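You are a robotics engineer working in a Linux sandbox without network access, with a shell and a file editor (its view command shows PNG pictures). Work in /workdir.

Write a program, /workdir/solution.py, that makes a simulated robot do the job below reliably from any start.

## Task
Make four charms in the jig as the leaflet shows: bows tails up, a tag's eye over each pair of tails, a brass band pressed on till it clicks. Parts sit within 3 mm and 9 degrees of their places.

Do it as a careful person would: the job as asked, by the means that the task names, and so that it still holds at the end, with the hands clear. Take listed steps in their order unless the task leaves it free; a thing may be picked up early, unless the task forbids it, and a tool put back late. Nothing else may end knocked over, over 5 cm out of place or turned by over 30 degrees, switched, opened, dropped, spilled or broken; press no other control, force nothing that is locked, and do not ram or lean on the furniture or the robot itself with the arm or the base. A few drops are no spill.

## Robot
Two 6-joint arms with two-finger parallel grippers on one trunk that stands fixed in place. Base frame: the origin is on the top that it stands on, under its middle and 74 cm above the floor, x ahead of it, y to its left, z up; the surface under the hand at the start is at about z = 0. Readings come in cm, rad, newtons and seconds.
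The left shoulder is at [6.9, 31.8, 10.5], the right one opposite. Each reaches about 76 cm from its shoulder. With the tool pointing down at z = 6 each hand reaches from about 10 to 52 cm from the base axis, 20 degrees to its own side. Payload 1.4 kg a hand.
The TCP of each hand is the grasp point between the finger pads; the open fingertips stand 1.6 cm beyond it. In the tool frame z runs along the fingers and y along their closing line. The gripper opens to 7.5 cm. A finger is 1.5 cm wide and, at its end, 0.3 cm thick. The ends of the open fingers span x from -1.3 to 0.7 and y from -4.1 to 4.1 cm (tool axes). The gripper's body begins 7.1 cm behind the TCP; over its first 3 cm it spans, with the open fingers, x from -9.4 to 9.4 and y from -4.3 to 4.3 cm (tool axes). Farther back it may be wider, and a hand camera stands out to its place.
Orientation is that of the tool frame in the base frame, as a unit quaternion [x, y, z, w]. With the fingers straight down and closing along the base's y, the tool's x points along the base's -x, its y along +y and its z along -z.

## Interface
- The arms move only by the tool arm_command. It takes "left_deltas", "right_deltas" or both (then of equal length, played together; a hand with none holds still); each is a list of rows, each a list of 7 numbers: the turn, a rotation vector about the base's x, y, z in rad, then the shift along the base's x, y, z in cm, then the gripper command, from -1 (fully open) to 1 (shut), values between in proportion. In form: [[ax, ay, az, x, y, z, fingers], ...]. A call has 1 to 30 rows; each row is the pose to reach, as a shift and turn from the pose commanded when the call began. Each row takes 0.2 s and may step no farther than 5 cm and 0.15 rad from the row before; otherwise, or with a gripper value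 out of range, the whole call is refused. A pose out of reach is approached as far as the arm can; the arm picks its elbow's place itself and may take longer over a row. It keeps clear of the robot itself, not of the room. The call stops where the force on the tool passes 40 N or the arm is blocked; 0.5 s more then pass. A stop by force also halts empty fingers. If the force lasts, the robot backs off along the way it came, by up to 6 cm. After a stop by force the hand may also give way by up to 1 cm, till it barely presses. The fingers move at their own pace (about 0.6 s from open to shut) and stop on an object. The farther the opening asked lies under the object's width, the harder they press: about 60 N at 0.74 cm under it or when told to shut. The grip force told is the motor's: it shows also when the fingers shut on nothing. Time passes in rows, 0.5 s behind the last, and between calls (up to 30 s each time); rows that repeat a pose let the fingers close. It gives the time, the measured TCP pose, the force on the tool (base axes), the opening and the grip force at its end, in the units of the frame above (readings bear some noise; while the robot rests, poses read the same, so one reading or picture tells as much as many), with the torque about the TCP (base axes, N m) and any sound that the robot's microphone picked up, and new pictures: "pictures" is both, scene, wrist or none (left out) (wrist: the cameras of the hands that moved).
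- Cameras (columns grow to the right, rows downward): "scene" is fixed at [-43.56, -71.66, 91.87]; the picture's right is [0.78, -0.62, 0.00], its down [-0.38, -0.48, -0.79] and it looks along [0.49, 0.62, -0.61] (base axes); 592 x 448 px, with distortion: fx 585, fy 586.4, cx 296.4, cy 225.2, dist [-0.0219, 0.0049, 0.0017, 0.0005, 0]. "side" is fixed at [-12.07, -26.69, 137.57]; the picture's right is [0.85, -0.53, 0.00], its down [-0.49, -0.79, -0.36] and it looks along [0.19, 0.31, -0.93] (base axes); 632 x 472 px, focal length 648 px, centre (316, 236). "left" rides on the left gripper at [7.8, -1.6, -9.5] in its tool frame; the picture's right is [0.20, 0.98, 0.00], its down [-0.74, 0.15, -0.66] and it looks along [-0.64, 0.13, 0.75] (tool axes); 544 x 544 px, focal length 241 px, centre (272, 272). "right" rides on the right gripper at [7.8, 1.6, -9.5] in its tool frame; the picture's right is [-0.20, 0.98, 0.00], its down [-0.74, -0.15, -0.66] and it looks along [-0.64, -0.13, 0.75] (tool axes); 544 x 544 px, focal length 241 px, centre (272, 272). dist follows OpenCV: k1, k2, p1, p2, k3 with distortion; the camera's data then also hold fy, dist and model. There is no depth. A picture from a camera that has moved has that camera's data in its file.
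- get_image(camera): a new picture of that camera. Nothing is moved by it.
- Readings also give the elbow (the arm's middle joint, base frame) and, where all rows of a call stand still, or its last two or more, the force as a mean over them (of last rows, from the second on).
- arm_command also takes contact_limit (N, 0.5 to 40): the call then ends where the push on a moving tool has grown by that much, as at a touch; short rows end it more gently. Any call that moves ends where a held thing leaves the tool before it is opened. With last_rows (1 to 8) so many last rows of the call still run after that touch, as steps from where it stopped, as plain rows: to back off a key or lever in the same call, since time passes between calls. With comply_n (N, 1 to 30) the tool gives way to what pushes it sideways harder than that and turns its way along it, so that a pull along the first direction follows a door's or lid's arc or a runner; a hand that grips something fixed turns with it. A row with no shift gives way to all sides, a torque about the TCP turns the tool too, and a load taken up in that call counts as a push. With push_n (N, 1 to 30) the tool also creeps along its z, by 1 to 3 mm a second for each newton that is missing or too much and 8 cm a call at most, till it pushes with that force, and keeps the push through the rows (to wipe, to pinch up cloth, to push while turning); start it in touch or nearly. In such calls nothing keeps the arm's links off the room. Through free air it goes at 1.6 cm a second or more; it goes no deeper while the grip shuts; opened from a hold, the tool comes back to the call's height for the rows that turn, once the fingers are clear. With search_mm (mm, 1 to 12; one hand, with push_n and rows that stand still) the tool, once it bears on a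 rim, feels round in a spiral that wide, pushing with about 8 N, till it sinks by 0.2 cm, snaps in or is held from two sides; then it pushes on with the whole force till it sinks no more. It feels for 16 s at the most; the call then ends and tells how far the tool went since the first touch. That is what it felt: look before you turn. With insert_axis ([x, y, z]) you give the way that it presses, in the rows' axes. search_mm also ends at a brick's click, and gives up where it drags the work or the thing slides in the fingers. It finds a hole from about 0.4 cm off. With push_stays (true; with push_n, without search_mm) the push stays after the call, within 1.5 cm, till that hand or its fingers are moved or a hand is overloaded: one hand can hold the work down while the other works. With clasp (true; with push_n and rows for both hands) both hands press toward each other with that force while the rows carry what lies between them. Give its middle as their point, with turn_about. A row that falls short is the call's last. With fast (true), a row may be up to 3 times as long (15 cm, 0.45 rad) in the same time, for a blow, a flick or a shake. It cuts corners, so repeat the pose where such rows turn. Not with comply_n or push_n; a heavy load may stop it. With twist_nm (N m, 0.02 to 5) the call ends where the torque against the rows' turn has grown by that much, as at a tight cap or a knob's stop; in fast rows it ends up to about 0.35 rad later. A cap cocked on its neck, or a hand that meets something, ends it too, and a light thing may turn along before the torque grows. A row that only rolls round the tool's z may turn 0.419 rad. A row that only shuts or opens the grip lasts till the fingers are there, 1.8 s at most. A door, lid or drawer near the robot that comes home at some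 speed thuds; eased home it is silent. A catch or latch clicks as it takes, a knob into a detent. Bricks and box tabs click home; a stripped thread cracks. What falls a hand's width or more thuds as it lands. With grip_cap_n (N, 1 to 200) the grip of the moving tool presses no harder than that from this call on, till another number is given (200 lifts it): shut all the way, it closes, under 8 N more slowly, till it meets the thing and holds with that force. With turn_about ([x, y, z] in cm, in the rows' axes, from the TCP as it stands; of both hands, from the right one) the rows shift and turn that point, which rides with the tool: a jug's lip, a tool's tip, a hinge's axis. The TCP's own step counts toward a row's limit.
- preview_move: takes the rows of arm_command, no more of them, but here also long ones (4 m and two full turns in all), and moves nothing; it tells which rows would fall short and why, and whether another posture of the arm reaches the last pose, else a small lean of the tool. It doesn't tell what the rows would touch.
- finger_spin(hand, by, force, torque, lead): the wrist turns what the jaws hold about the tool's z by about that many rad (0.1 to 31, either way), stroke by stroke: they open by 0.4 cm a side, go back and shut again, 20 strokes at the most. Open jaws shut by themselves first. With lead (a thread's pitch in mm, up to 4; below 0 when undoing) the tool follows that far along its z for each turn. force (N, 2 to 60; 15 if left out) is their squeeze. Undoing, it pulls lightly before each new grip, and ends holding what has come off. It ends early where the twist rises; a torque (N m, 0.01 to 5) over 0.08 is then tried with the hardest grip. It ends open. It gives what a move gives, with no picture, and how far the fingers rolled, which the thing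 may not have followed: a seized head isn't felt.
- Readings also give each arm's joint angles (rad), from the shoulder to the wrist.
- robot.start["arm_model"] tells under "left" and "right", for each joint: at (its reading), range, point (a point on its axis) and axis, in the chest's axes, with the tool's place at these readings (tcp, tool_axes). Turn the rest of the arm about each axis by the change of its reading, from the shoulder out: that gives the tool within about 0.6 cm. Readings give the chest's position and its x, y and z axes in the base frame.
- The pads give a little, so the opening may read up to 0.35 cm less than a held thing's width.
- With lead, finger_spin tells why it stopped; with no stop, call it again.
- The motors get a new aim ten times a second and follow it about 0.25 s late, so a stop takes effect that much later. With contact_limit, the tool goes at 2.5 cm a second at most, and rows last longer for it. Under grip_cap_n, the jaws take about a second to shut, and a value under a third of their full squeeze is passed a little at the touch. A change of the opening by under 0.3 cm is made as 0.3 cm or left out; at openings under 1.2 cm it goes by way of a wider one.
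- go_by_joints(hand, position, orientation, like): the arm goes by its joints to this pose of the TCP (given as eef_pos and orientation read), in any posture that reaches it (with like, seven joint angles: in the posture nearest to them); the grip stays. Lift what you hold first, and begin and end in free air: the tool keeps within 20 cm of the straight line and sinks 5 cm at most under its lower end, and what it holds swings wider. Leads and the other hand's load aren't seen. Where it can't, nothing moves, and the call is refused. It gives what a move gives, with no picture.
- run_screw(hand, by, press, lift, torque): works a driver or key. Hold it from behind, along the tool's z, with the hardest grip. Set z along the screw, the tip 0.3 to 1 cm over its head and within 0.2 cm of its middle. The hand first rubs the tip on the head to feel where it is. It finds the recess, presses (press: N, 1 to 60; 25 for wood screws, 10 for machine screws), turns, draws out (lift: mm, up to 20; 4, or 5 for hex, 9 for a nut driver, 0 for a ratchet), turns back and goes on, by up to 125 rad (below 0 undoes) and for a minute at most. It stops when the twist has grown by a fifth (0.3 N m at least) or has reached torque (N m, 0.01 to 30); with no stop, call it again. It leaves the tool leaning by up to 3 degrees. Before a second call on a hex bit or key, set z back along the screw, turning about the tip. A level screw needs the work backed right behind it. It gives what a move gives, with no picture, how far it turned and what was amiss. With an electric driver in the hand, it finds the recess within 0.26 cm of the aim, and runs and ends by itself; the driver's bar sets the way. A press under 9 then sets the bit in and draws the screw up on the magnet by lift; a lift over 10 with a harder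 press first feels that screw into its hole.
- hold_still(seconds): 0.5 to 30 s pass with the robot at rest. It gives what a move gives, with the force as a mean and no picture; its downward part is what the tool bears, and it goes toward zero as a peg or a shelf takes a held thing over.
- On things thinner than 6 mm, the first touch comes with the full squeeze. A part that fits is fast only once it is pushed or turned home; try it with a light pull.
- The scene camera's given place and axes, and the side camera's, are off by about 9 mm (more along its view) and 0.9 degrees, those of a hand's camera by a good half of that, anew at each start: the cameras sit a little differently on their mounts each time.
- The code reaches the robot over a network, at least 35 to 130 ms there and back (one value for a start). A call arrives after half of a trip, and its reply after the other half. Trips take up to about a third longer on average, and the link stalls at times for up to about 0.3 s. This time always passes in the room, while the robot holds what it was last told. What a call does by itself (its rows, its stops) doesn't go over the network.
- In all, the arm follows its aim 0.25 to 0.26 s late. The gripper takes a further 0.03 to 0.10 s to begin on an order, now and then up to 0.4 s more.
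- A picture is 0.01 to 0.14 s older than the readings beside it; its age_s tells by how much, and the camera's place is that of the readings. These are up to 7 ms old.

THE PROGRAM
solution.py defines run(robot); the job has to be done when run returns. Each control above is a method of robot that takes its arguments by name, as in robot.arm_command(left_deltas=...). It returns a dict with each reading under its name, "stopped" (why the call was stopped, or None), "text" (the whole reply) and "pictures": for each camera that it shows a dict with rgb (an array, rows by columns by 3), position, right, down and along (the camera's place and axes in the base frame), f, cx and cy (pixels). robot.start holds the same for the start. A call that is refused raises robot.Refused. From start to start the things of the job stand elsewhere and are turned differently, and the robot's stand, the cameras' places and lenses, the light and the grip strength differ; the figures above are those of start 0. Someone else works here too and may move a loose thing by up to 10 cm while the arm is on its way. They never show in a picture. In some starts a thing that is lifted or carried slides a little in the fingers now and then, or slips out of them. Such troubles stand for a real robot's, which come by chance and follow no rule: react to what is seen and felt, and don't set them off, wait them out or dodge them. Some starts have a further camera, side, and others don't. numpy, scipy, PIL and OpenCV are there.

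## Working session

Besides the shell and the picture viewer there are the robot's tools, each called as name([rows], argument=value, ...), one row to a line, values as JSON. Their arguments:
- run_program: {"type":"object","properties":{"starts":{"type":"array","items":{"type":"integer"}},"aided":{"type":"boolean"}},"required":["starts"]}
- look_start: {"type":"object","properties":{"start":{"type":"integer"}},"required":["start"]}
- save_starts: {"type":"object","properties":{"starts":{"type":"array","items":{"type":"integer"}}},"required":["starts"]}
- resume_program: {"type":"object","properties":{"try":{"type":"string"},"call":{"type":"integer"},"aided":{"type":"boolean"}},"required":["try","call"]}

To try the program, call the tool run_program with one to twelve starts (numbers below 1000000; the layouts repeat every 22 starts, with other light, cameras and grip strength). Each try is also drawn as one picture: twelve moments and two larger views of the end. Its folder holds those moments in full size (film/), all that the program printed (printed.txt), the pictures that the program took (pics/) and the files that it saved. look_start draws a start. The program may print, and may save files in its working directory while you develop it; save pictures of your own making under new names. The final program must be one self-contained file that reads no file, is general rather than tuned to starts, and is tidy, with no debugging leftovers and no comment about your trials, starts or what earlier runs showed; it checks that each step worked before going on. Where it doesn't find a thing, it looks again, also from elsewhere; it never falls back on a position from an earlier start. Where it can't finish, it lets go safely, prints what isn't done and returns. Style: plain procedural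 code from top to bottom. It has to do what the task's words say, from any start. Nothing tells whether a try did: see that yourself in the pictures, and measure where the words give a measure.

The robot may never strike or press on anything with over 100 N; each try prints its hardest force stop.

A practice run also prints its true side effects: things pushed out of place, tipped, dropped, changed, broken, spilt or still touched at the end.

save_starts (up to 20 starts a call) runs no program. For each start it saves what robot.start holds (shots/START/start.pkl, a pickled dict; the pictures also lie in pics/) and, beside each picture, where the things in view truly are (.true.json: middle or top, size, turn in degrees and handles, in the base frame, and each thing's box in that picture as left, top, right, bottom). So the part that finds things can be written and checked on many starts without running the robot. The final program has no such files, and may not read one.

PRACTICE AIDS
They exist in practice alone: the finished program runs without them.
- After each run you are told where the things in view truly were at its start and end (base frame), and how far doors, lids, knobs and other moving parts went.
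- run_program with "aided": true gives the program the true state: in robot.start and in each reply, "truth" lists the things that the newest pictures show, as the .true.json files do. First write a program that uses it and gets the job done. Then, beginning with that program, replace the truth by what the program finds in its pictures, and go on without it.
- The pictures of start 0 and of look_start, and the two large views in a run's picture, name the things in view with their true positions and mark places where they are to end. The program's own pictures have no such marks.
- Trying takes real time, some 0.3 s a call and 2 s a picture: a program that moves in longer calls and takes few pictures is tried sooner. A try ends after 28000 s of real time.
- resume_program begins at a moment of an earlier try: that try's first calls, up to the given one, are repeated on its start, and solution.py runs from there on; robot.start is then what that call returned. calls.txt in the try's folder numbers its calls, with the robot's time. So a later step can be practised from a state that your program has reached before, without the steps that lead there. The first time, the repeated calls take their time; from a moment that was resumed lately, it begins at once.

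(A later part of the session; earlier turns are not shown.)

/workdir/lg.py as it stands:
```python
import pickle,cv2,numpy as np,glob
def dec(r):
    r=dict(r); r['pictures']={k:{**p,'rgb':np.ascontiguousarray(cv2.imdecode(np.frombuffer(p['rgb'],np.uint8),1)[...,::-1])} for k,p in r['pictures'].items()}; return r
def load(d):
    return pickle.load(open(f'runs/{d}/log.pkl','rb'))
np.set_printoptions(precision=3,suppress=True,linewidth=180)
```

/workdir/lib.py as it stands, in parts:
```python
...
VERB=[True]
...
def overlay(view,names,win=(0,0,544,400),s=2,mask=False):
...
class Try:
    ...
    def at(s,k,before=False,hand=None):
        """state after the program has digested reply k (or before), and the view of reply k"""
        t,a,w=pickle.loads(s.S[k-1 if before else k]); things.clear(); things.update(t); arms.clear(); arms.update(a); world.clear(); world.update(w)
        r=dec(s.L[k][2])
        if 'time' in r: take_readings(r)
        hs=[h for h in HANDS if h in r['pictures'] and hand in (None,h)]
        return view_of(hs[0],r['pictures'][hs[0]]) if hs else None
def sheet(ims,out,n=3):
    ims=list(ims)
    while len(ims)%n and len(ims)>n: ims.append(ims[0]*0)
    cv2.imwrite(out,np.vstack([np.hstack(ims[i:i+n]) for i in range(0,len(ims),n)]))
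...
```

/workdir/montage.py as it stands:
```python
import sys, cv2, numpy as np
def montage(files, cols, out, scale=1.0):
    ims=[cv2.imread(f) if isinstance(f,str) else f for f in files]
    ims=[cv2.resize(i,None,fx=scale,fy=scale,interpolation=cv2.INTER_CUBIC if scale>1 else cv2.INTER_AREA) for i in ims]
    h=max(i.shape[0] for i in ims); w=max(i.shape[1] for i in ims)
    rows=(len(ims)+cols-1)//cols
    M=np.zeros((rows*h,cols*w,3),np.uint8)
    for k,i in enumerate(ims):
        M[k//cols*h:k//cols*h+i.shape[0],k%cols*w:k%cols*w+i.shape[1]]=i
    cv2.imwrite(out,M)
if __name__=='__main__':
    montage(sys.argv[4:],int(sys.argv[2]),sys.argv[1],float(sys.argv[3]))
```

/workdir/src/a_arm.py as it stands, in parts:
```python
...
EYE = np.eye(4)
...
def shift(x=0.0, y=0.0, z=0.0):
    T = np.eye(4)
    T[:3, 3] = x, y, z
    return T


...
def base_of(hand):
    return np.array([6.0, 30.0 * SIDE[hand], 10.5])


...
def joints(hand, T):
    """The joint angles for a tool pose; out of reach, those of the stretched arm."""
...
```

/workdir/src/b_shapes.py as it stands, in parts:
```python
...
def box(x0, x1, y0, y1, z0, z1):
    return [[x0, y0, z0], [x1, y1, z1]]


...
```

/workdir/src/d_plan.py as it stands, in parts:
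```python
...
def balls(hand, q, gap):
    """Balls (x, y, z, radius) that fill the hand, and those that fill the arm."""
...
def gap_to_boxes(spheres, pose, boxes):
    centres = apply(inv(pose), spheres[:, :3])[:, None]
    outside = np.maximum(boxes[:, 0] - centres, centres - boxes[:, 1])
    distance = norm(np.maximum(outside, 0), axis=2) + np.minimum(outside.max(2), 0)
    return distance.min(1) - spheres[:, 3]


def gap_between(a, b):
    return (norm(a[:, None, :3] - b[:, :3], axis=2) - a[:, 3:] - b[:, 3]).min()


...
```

View /workdir/v/a.png

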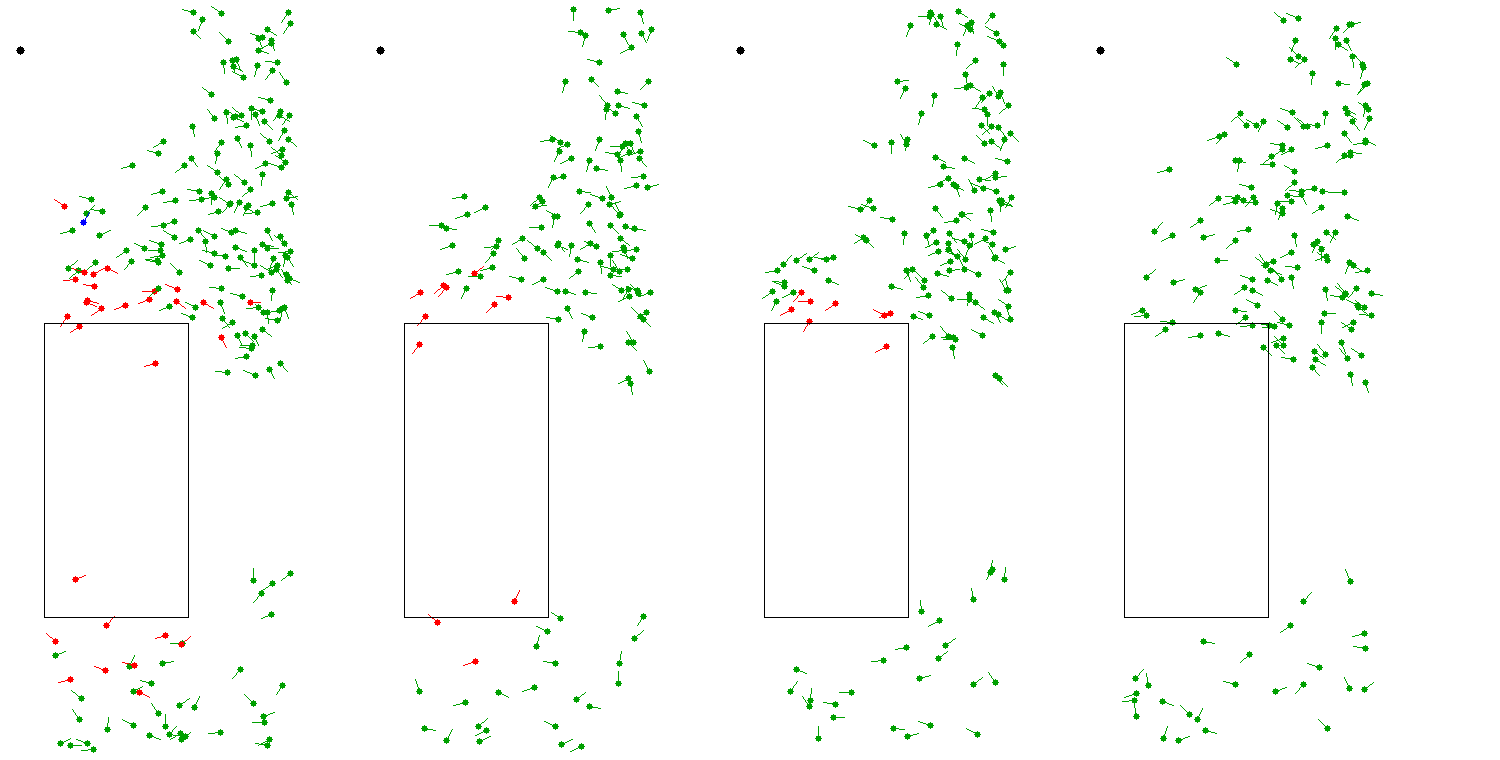

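```bash
cd /workdir && cat > t11.py <<'EOF'
from lib import *
import itertools
o=pickle.load(open('runs/017_start58/prev.pkl','rb'))+[x for x in pickle.load(open('runs/014_start10/prev.pkl','rb')) if x[5]=='self']
S=[];Y=[]
for h,T,q,gap,t,tag,oq in o:
    a,b=balls(h,q,gap)
    if gap_between(a,b[:5])<0.5 or 'joint' in t: continue
    a=a.copy(); a[:,:2]-=base_of(h)[:2]; S.append(a); Y.append('every' not in t)
S=np.array(S);Y=np.array(Y); print(len(Y),Y.sum())
near=np.array([gap_to_boxes(s,EYE,np.array([box(-5,5,-11,11,0,8)])).min()<5 for s in S]); print((Y&~near).sum()); S=S[near];Y=Y[near]
res=[]
flat=S.reshape(-1,4)
for bx,by,hh in itertools.product(np.arange(2,6,.5),np.arange(8,13,.5),np.arange(3,9,.5)):
    g=gap_to_boxes(flat,EYE,np.array([box(-bx,bx,-by,by,-5,hh)])).reshape(len(S),-1).min(1)
    for m in np.arange(0,3.1,.25): res.append((((g<m)&~Y).sum()+2*((g>=m)&Y).sum(),bx,by,hh,m,((g<m)&~Y).sum(),((g>=m)&Y).sum()))
for r in sorted(res)[:8]: print(*r)
_,bx,by,hh,m,_,_=sorted(res)[0]
g=gap_to_boxes(flat,EYE,np.array([box(-bx,bx,-by,by,-5,hh)])).reshape(len(S),-1).min(1)
print(np.sort(g[Y])[-14:].round(1)); print(np.sort(g[~Y])[:30].round(1))
for i in np.flatnonzero(Y&(g>m)): j=gap_to_boxes(S[i],EYE,np.array([box(-bx,bx,-by,by,-5,hh)])).argmin(); print(g[i].round(1),S[i][j].round(1),S[i][0].round(1))
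EOF
python3 t11.py | cut -c1-200 | head -30
```

```text
800 48
0
8 2.0 11.0 5.0 0.5 4 2
8 2.0 11.0 5.5 0.5 6 1
9 2.0 11.5 5.5 0.0 3 3
10 2.0 10.5 4.5 1.0 6 2
11 2.0 10.5 5.0 0.75 3 4
11 2.0 11.0 5.5 0.25 3 4
11 2.0 11.5 6.0 0.0 5 3
11 2.5 11.5 5.5 0.0 9 1
[0.2 0.3 0.3 0.3 0.4 0.4 0.4 0.4 0.4 0.4 0.4 0.5 0.5 1.3]
[0.1 0.2 0.5 0.5 0.5 0.5 0.6 0.6 0.6 0.7 0.7 0.7 0.7 0.7 0.9 0.9 0.9 0.9 1.  1.  1.  1.  1.1 1.1 1.1 1.2 1.2 1.2 1.2 1.2]
0.5 [ -1.3 -11.3   5.6   0.2] [ -2.9 -14.    5.6   0.2]
1.3 [  2.4 -12.3   5.6   0.2] [  3.3 -12.7   5.6   0.2]
```

```bash
cd /workdir && cat >> t11.py <<'EOF'
print('---')
L=load('016_start58'); E=[]
for k in (172,192,291):
    r=L[k][2]; h='left' if 'left_deltas' in L[k][1] else 'right'
    T=shift(*r[h+'_eef_pos']); T[:3,:3]=Rotation.from_quat(r[h+'_orientation']).as_matrix()
    a,_=balls(h,joints(h,T),r[h+'_finger_gap']); a[:,:2]-=base_of(h)[:2]; E.append(a)
res=[]
for bx,by,hh in itertools.product(np.arange(0,5,.5),np.arange(8,13,.5),np.arange(1,8,.5)):
    B=np.array([box(-bx,bx,-by,by,-5,hh)])
    g=gap_to_boxes(flat,EYE,B).reshape(len(S),-1).min(1); e=[gap_to_boxes(a,EYE,B).min() for a in E]
    m=max(g[Y].max(),max(e)); res.append(((g[~Y]<m).sum(),bx,by,hh,round(m,2),np.round(e,1)))
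for r in sorted(res,key=lambda r:r[0])[:8]: print(*r)
B=np.array([box(-3.5,3.5,-11.5,11.5,-5,5.5)])
g=gap_to_boxes(flat,EYE,B).reshape(len(S),-1)
for i in np.argsort(g.min(1)):
    if not Y[i] and g[i].min()<0.3: print('ok',g[i].min().round(1),S[i][g[i].argmin()].round(1),end=' | ')
EOF
python3 t11.py | sed -n '/---/,$p' | cut -c1-1500 | head -30
```

```text
---
12 1.0 8.5 5.0 2.82 [2.8 2.7 2.7]
15 1.0 8.0 4.5 3.43 [3.4 3.3 3.2]
15 1.0 8.5 4.5 3.08 [3.1 2.9 2.8]
15 1.5 9.0 5.0 2.36 [2.2 2.1 2. ]
16 0.5 8.0 5.0 3.47 [3.5 3.3 3.4]
16 1.0 8.5 5.5 2.7 [2.6 2.5 2.6]
16 1.5 9.0 4.5 2.53 [2.5 2.4 2.1]
16 1.5 9.5 5.0 2.01 [1.9 1.8 1.7]
ok -1.0 [ 3.9 11.5  5.4  1.4] | ok -1.0 [  3.9 -10.8   5.5   1.4] | ok -0.9 [-3.  11.5  5.1  0.9] | ok -0.9 [  3.3 -11.5   5.1   0.9] | ok -0.6 [ 3.8 11.2  5.2  0.9] | ok -0.6 [ 3.  10.   1.1  0.2] | ok -0.6 [ 3.8 10.8  5.2  0.9] | ok -0.4 [  2.7 -11.2   2.9   0.2] | ok -0.4 [  4.  -10.7   5.2   0.9] | ok -0.3 [ 3.1 12.   6.5  1.4] | ok -0.3 [ 3.4 10.8  1.2  0.2] | ok -0.2 [  3.5 -11.    0.9   0.2] | ok -0.2 [ 4.1 11.9  5.2  0.9] | ok -0.2 [ 4.1 12.5  5.7  1.4] | ok -0.2 [ 3.6 11.7  5.3  0.4] | ok -0.1 [  3.6 -11.6   2.4   0.3] | ok -0.1 [3.5 9.7 1.  0.2] | ok -0.1 [ -3.5 -11.6   1.5   0.2] | ok -0.1 [ 3.6 11.7  4.6  0.3] | ok -0.1 [  3.6 -11.2   3.    0.2] | ok -0.1 [ 2.5 11.9  5.3  0.4] | ok -0.1 [ -3.5 -11.3   5.6   0.2] | ok -0.1 [ -1.8 -11.5   5.6   0.2] | ok -0.1 [-1.1 12.3  5.2  0.9] | ok -0.0 [ 3.5 11.6  5.6  0.2] | ok -0.0 [ -3.3 -11.6   5.6   0.2] | ok -0.0 [-2.3 11.6  5.6  0.2] | ok 0.0 [ 3.3 12.4  5.2  0.9] | ok 0.1 [  3.3 -12.    5.3   0.4] | ok 0.1 [ 4.5 11.2  5.2  0.9] | ok 0.1 [ 0.2 12.1  5.3  0.4] | ok 0.1 [-5.  11.8  5.2  1.4] | ok 0.2 [ 0.5 11.8  2.7  0.2] | ok 0.2 [ 2.8 12.6  5.2  0.9] | ok 0.2 [  4.1 -11.2   5.2   0.4] | ok 0.2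 [ 4.2 11.2  5.3  0.4] | ok 0.2 [ 3.5 -9.8  6.   0.2] | ok 0.2 [  3.9 -10.    5.5   0.2] | ok 0.3 [-2.8 11.9  5.6  0.2] | 
```

```bash
cd /workdir && awk '$1>=272 && $1<=300' runs/016_start60/trace.txt | grep -v "align \(rest\|holder\|jig\|leaflet\)\|travel" | cut -c1-250; echo;  awk '($1>=11 && $1<=18)||($1>=155&&$1<=158)' runs/016_start62/trace.txt | grep -v "align \(rest\|holder\|jig\|leaflet\)" | cut -c1-250;  grep " parts " runs/016_start62/trace.txt | head -5 | cut -c1-300
cat > t13.py <<'EOF'
from lib import *
VERB[0]=False
ims=[]
for d,ks in (('016_start47',(129,131)),('016_start60',(276,290)),('016_start62',(14,17))):
    T=Try(d)
    for k in ks:
        v=T.at(k,True); h=v['hand']
        im=overlay(v,[n for n in things if n!='leaflet'],(130,70,380,320),2); cv2.putText(im,d[4:]+' '+str(k),(4,18),0,.6,(255,255,0),2); ims.append(im)
sheet(ims,'v/a.png',3)
EOF
python3 t13.py
```

```text
272 align band 16 36 0.33 0.9 [-0.    -0.    -0.    -0.023 -0.005 -0.005] [0.004 0.004 0.02  0.016 0.01  0.024]
272 result band 16 True [ 0.    -0.     0.     0.031  0.07   0.002]
272 plan band 15 3 right 0.3253502503934393 [ 0. -0. -1.] [ 27.461 -24.212   2.9  ]
273 align band 15 42 0.79 0.1 [-0.001 -0.    -0.     0.024 -0.062  0.003] [0.004 0.004 0.06  0.017 0.021 0.056]
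274 align band 15 42 0.14 29.9 [ 0.001 -0.002 -0.006  0.016 -0.203  0.037] [0.004 0.004 0.06  0.019 0.024 0.052]
274 miss [ 0.062 -0.144  0.16 ] [0.6 0.  0.9] ['rest']
274 bore band 15 4.598355
274 LYING band 15
275 REPLAN band 15
275 plan band 15 None right 0.9637657149845762 [ 0.137  0.512 -0.848] [ 32.5 -35.    0. ]
276 TROUBLE band 3 the band is not where it was
288 parts band [(array([ 27.2, -10. ,   1.6]), 1), (array([ 39.2, -35.2,   0. ]), 2), (array([27.4, -5.4,  1.6]), 1)]
288 plan band 17 None right 2.1550347981128413 [-0.045 -0.168 -0.985] [ 35. -10.   0.]
290 TROUBLE band 3 the band is not where it was
297 parts band [(array([ 39.1, -35.2,   0. ]), 2), (array([ 27.4, -12. ,   1.6]), 1), (array([ 27.6, -18.7,   1.6]), 1)]
297 plan band 20 None right 3.943858070446711 [-0.089  0.33  -0.94 ] [ 35. -15.   0.]
299 TROUBLE band 3 the band is not where it was

11 travel left [23.678 47.678 20.   ] 1
12 parts band [(array([ 17. , -21.2,   0. ]), 2), (array([15.2, 11.3,  0. ]), 2), (array([25.2, -8.9,  0.8]), 5), (array([ 29.4, -12. ,   0. ]), 5)]
12 plan band 15 None left 1.0362498363444237 [-0. -0. -1.] [32.5  5.   0. ]
12 travel left [ 26.168 -11.499  10.452] 1
13 align band 15 42 0.76 0.7 [-0.     0.001 -0.    -0.209 -0.01   0.013] [0.004 0.004 0.06  0.012 0.013 0.029]
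14 align band 15 42 0.81 0.9 [-0.     0.     0.    -0.011  0.015 -0.008] [0.004 0.004 0.06  0.01  0.012 0.023]
14 miss [ 0.042 -0.204 -0.084] [-1.9  4.8 -1.4] ['jig', 'rest', 'band 15']
14 bore band 15 1.079871
14 LYING band 15
15 REPLAN band 15
15 plan band 15 None right 1.0509706915659287 [-0.265  0.459 -0.848] [32.5  5.   0. ]
15 travel left [12.84  48.794 16.   ] 2
16 travel right [ 26.776 -11.988  10.5  ] 1
17 TROUBLE bow 0 the band is not where it was
17 travel right [ 17.472 -13.617  16.   ] 1
18 travel right [20.339 -9.521 20.   ] 1
155 align bow 1 25 0.92 1.3 [0.003 0.001 0.    0.078 0.028 0.002] [0.003 0.004 0.02  0.028 0.011 0.022]
157 align bow 1 25 0.96 1.7 [ 0.002 -0.001  0.    -0.028 -0.022 -0.004] [0.003 0.004 0.02  0.023 0.011 0.022]
157 result bow 1 True [0.002 0.001 0.    0.052 0.014 0.003]
157 plan bow 2 3 left 1.1356611952870053 [ 0. -0. -1.] [26.24  -4.803  0.808]
157 travel left [16.688 29.435 10.5  ] None
157 TROUBLE bow 3 no way leads to the bow
157 travel left [12.84  48.794 16.   ] 1
158 travel right [ 17.472 -13.617  16.   ] 1
6 parts band [(array([ 17.1, -21.3,   0. ]), 2), (array([15.2, 11.3,  0. ]), 2), (array([25.4, -9. ,  0.8]), 5), (array([ 29.6, -12. ,   0. ]), 5)]
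12 parts band [(array([ 17. , -21.2,   0. ]), 2), (array([15.2, 11.3,  0. ]), 2), (array([25.2, -8.9,  0.8]), 5), (array([ 29.4, -12. ,   0. ]), 5)]
33 parts band [(array([ 17. , -21.2,   0. ]), 2), (array([15.3, 11.3,  0. ]), 4), (array([25. , -9.2,  0.8]), 5), (array([ 29.1, -12.6,   0. ]), 4)]
33 parts bow []
174 parts band [(array([ 17. , -21.3,   0. ]), 2), (array([15.3, 11.3,  0. ]), 4), (array([ 29.1, -12.7,   0. ]), 4)]
```

View /workdir/v/a.png

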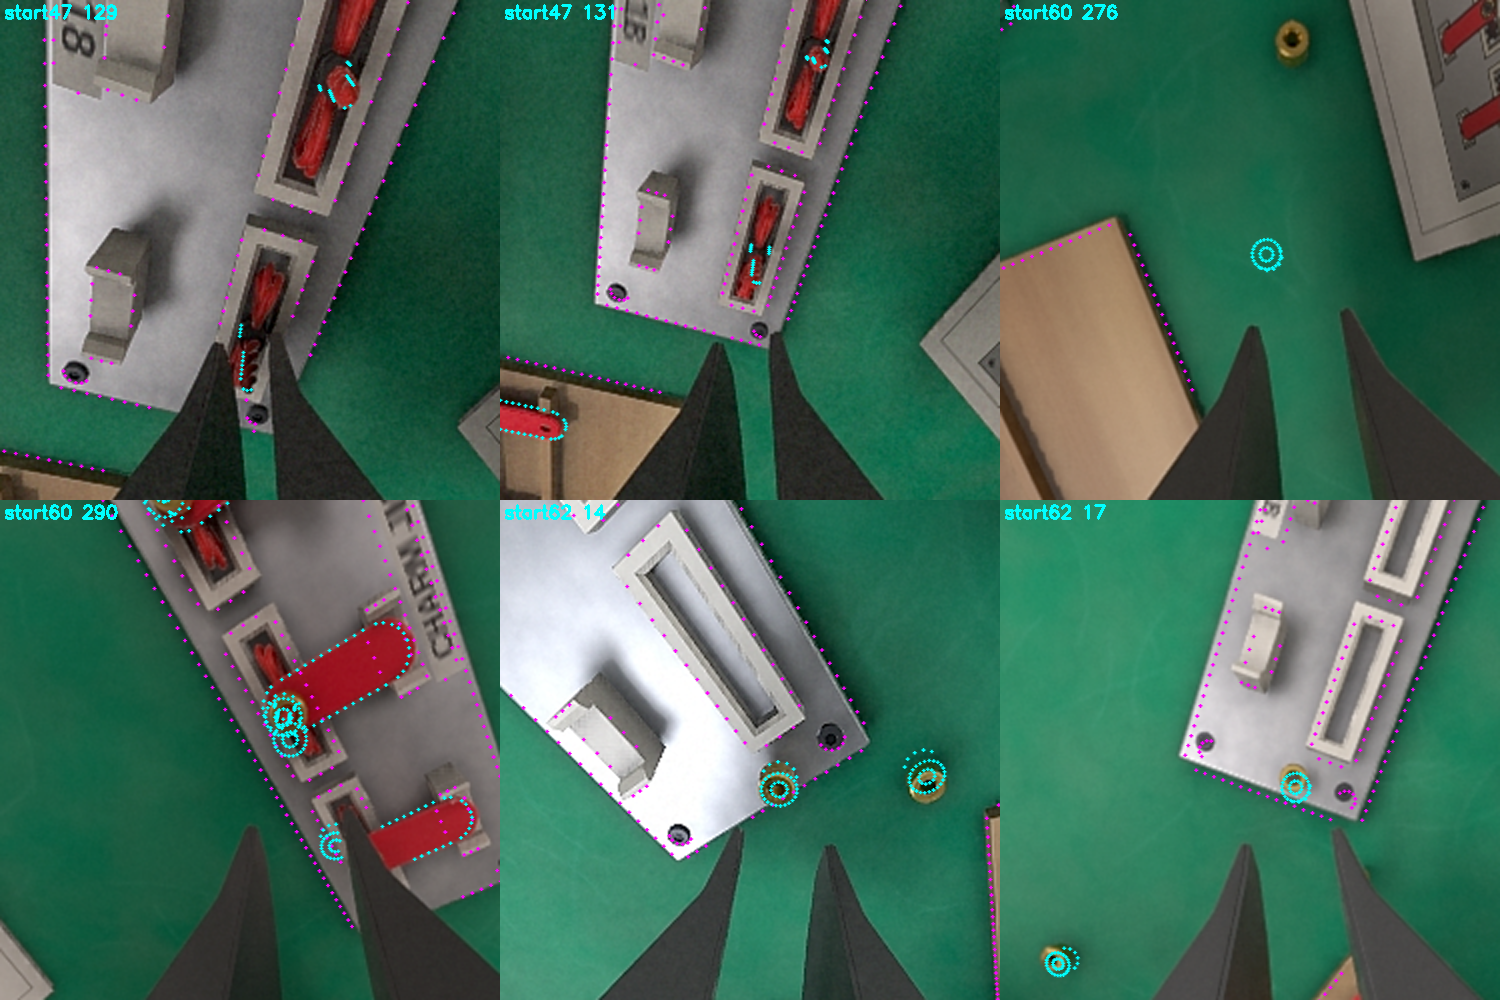

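```bash
cd /workdir && wc -l src/*.py && cat src/a_arm.py
```

```text
  169 src/a_arm.py
  132 src/b_shapes.py
  335 src/c_see.py
  254 src/d_plan.py
  233 src/e_find.py
  358 src/f_job.py
 1481 total
"""Makes four bow charms in the jig: bow, tag, brass band, in the leaflet's order.

Lengths are in cm and angles in rad; a pose is a 4 x 4 matrix. The hand cameras
match the edges of known shapes, and one Kalman filter turns these matches into
the places of the things and the errors of the arms' joints.
"""
import cv2
import numpy as np
from scipy.spatial.transform import Rotation

HANDS = ('left', 'right')
SIDE = {'left': 1, 'right': -1}
DEG = np.pi / 180
EYE = np.eye(4)
inv = np.linalg.inv
norm = np.linalg.norm

world = {}      # the robot, its last reply and the filter's covariance
arms = {}       # per hand: readings, command, joint errors, camera mount
things = {}     # per thing: kind, pose, and the hand that holds it, if any


# ---------------------------------------------------------------- poses

def shift(x=0.0, y=0.0, z=0.0):
    T = np.eye(4)
    T[:3, 3] = x, y, z
    return T


def turn(axis, angle):
    i, j = {'x': (1, 2), 'y': (2, 0), 'z': (0, 1)}[axis]
    T = np.eye(4)
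    T[i, i] = T[j, j] = np.cos(angle)
    T[j, i] = np.sin(angle)
    T[i, j] = -T[j, i]
    return T


def to_pose(v):
    """The pose with rotation vector v[:3] and position v[3:]."""
    T = shift(*v[3:])
    T[:3, :3] = cv2.Rodrigues(np.array(v[:3], float))[0]
    return T


def to_vector(T):
    return np.r_[Rotation.from_matrix(T[:3, :3]).as_rotvec(), T[:3, 3]]


def apply(T, points):
    return np.asarray(points, float) @ T[:3, :3].T + T[:3, 3]


def yaw_of(T):
    return np.arctan2(-T[0, 1], T[1, 1])


def downward(yaw=0.0, lean=0.0):
    """Fingers down; at yaw 0 the camera is on the robot's side, and lean > 0 lowers it."""
    return turn('z', yaw) @ turn('y', np.pi - lean)


# ---------------------------------------------------------------- arms

UPPER, FORE, BEND, DROP = 26.41, 25.22, 0.2402, 7.4
WRIST = np.array([-4.4, 0, -16.63])
LIMITS = np.array([[-2.5, 2.5], [-1.536, 2.059], [0.035, 3.054],
                   [-1.536, 1.536], [0.035, 3.107], [-2.059, 2.059]])


def base_of(hand):
    return np.array([6.0, 30.0 * SIDE[hand], 10.5])


def links(hand, q):
    """The frames of the shoulder, the elbow, the forearm's end and the tool."""
    shoulder = shift(*base_of(hand)) @ turn('z', q[0]) @ shift(x=2)
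    elbow = shoulder @ turn('y', q[1]) @ shift(z=UPPER)
    end = elbow @ turn('y', q[2] - BEND) @ shift(z=FORE)
    wrist = end @ turn('y', q[3] + BEND) @ shift(z=DROP)
    tool = wrist @ turn('x', q[4] - np.pi / 2) @ turn('z', q[5]) @ shift(*-WRIST)
    return shoulder, elbow, end, tool


def forward(hand, q):
    return links(hand, q)[3]


def joints(hand, T):
    """The joint angles for a tool pose; out of reach, those of the stretched arm."""
    w = apply(T, WRIST) - base_of(hand)
    swing = np.arctan2(w[1], w[0])
    M = turn('z', -swing) @ T
    pitch = np.arctan2(M[0, 2], M[2, 2]) % (2 * np.pi)
    r = np.hypot(w[0], w[1]) - 2 - DROP * np.sin(pitch)
    z = w[2] - DROP * np.cos(pitch)
    fold = np.arccos(np.clip((r * r + z * z - UPPER ** 2 - FORE ** 2) / (2 * UPPER * FORE), -1, 1))
    lift = np.arctan2(r, z) - np.arctan2(FORE * np.sin(fold), UPPER + FORE * np.cos(fold))
    return np.array([swing, lift, fold + BEND, pitch - lift - fold - BEND,
                     np.arccos(np.clip(M[1, 2], -1, 1)), np.arctan2(M[1, 0], M[1, 1])])


def grip_for(gap):
    return float(np.clip(1 - gap / 3.76, -1, 1))


def require(condition, trouble):
    if not condition:
        raise RuntimeError(trouble)


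def take_readings(reply):
    world['reply'] = reply
    for hand in HANDS:
        read = shift(*reply[hand + '_eef_pos'])
        read[:3, :3] = Rotation.from_quat(reply[hand + '_orientation']).as_matrix()
        arms[hand].update(read=read, q=joints(hand, read), gap=reply[hand + '_finger_gap'],
                          force=np.array(reply[hand + '_contact_force']))


def play(paths, may_stop=False, **options):
    """Sends each hand in paths through its list of poses, given in the motors' terms."""
    count = max(len(path) for path in paths.values())
    for first in range(0, count, 30):
        last = min(first + 30, count)
        rows = {}
        for hand, path in paths.items():
            arm = arms[hand]
            part = [path[min(k, len(path) - 1)] for k in range(first, last)]
            rows[hand + '_deltas'] = [[*map(float, to_vector(T @ inv(arm['aim']))[:3]),
                                       *map(float, (T - arm['aim'])[:3, 3]), arm['grip']] for T in part]
            arm['aim'] = part[-1]
        wanted = {k: v for k, v in options.items() if k != 'pictures' or last == count}
        reply = world['robot'].arm_command(**rows, **wanted)
        take_readings(reply)
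        if reply['stopped'] or 'out of reach' in reply['text']:
            for arm in arms.values():
                arm['aim'] = arm['read']
            require(may_stop, 'the arm was stopped')
            break
    return reply


def joint_path(hand, stops, pace=1.0):
    """Rows that take the arm through these joint angles, easing in and out."""
    q = [joints(hand, arms[hand]['aim']), *stops]
    q = np.vstack([np.linspace(a, b, 25) for a, b in zip(q, q[1:])])
    poses = [forward(hand, row) for row in q]
    steps = [to_vector(inv(a) @ b) for a, b in zip(poses, poses[1:])]
    way = np.cumsum([0] + [max(norm(s[:3]) / 0.145, norm(s[3:]) / 4.8, 1e-9) / pace for s in steps])
    count = int(np.ceil(way[-1])) + 1
    speed = np.minimum(1, np.minimum(np.arange(count) + 0.5, np.arange(count)[::-1] + 0.5))
    marks = np.cumsum(speed) / speed.sum() * way[-1]
    return [forward(hand, [np.interp(m, way, column) for column in q.T]) for m in marks]


def line_path(hand, goal, step=2.0):
    """Rows that take the command straight to goal."""
    aim = arms[hand]['aim']
    v = to_vector(inv(aim) @ goal)
    count = int(np.ceil(max(norm(v[:3]) / 0.1, norm(v[3:]) / step, 1e-9)))
    return [aim @ to_pose(v * (k + 1) / count) for k in range(count)]


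def polar(hand, swing, radius, height, lean=0.0):
    """The joint angles of a pose that faces away from the arm's base."""
    T = shift(*base_of(hand)[:2], height) @ turn('z', swing) @ shift(x=radius) @ downward(0, lean)
    return joints(hand, T)
```

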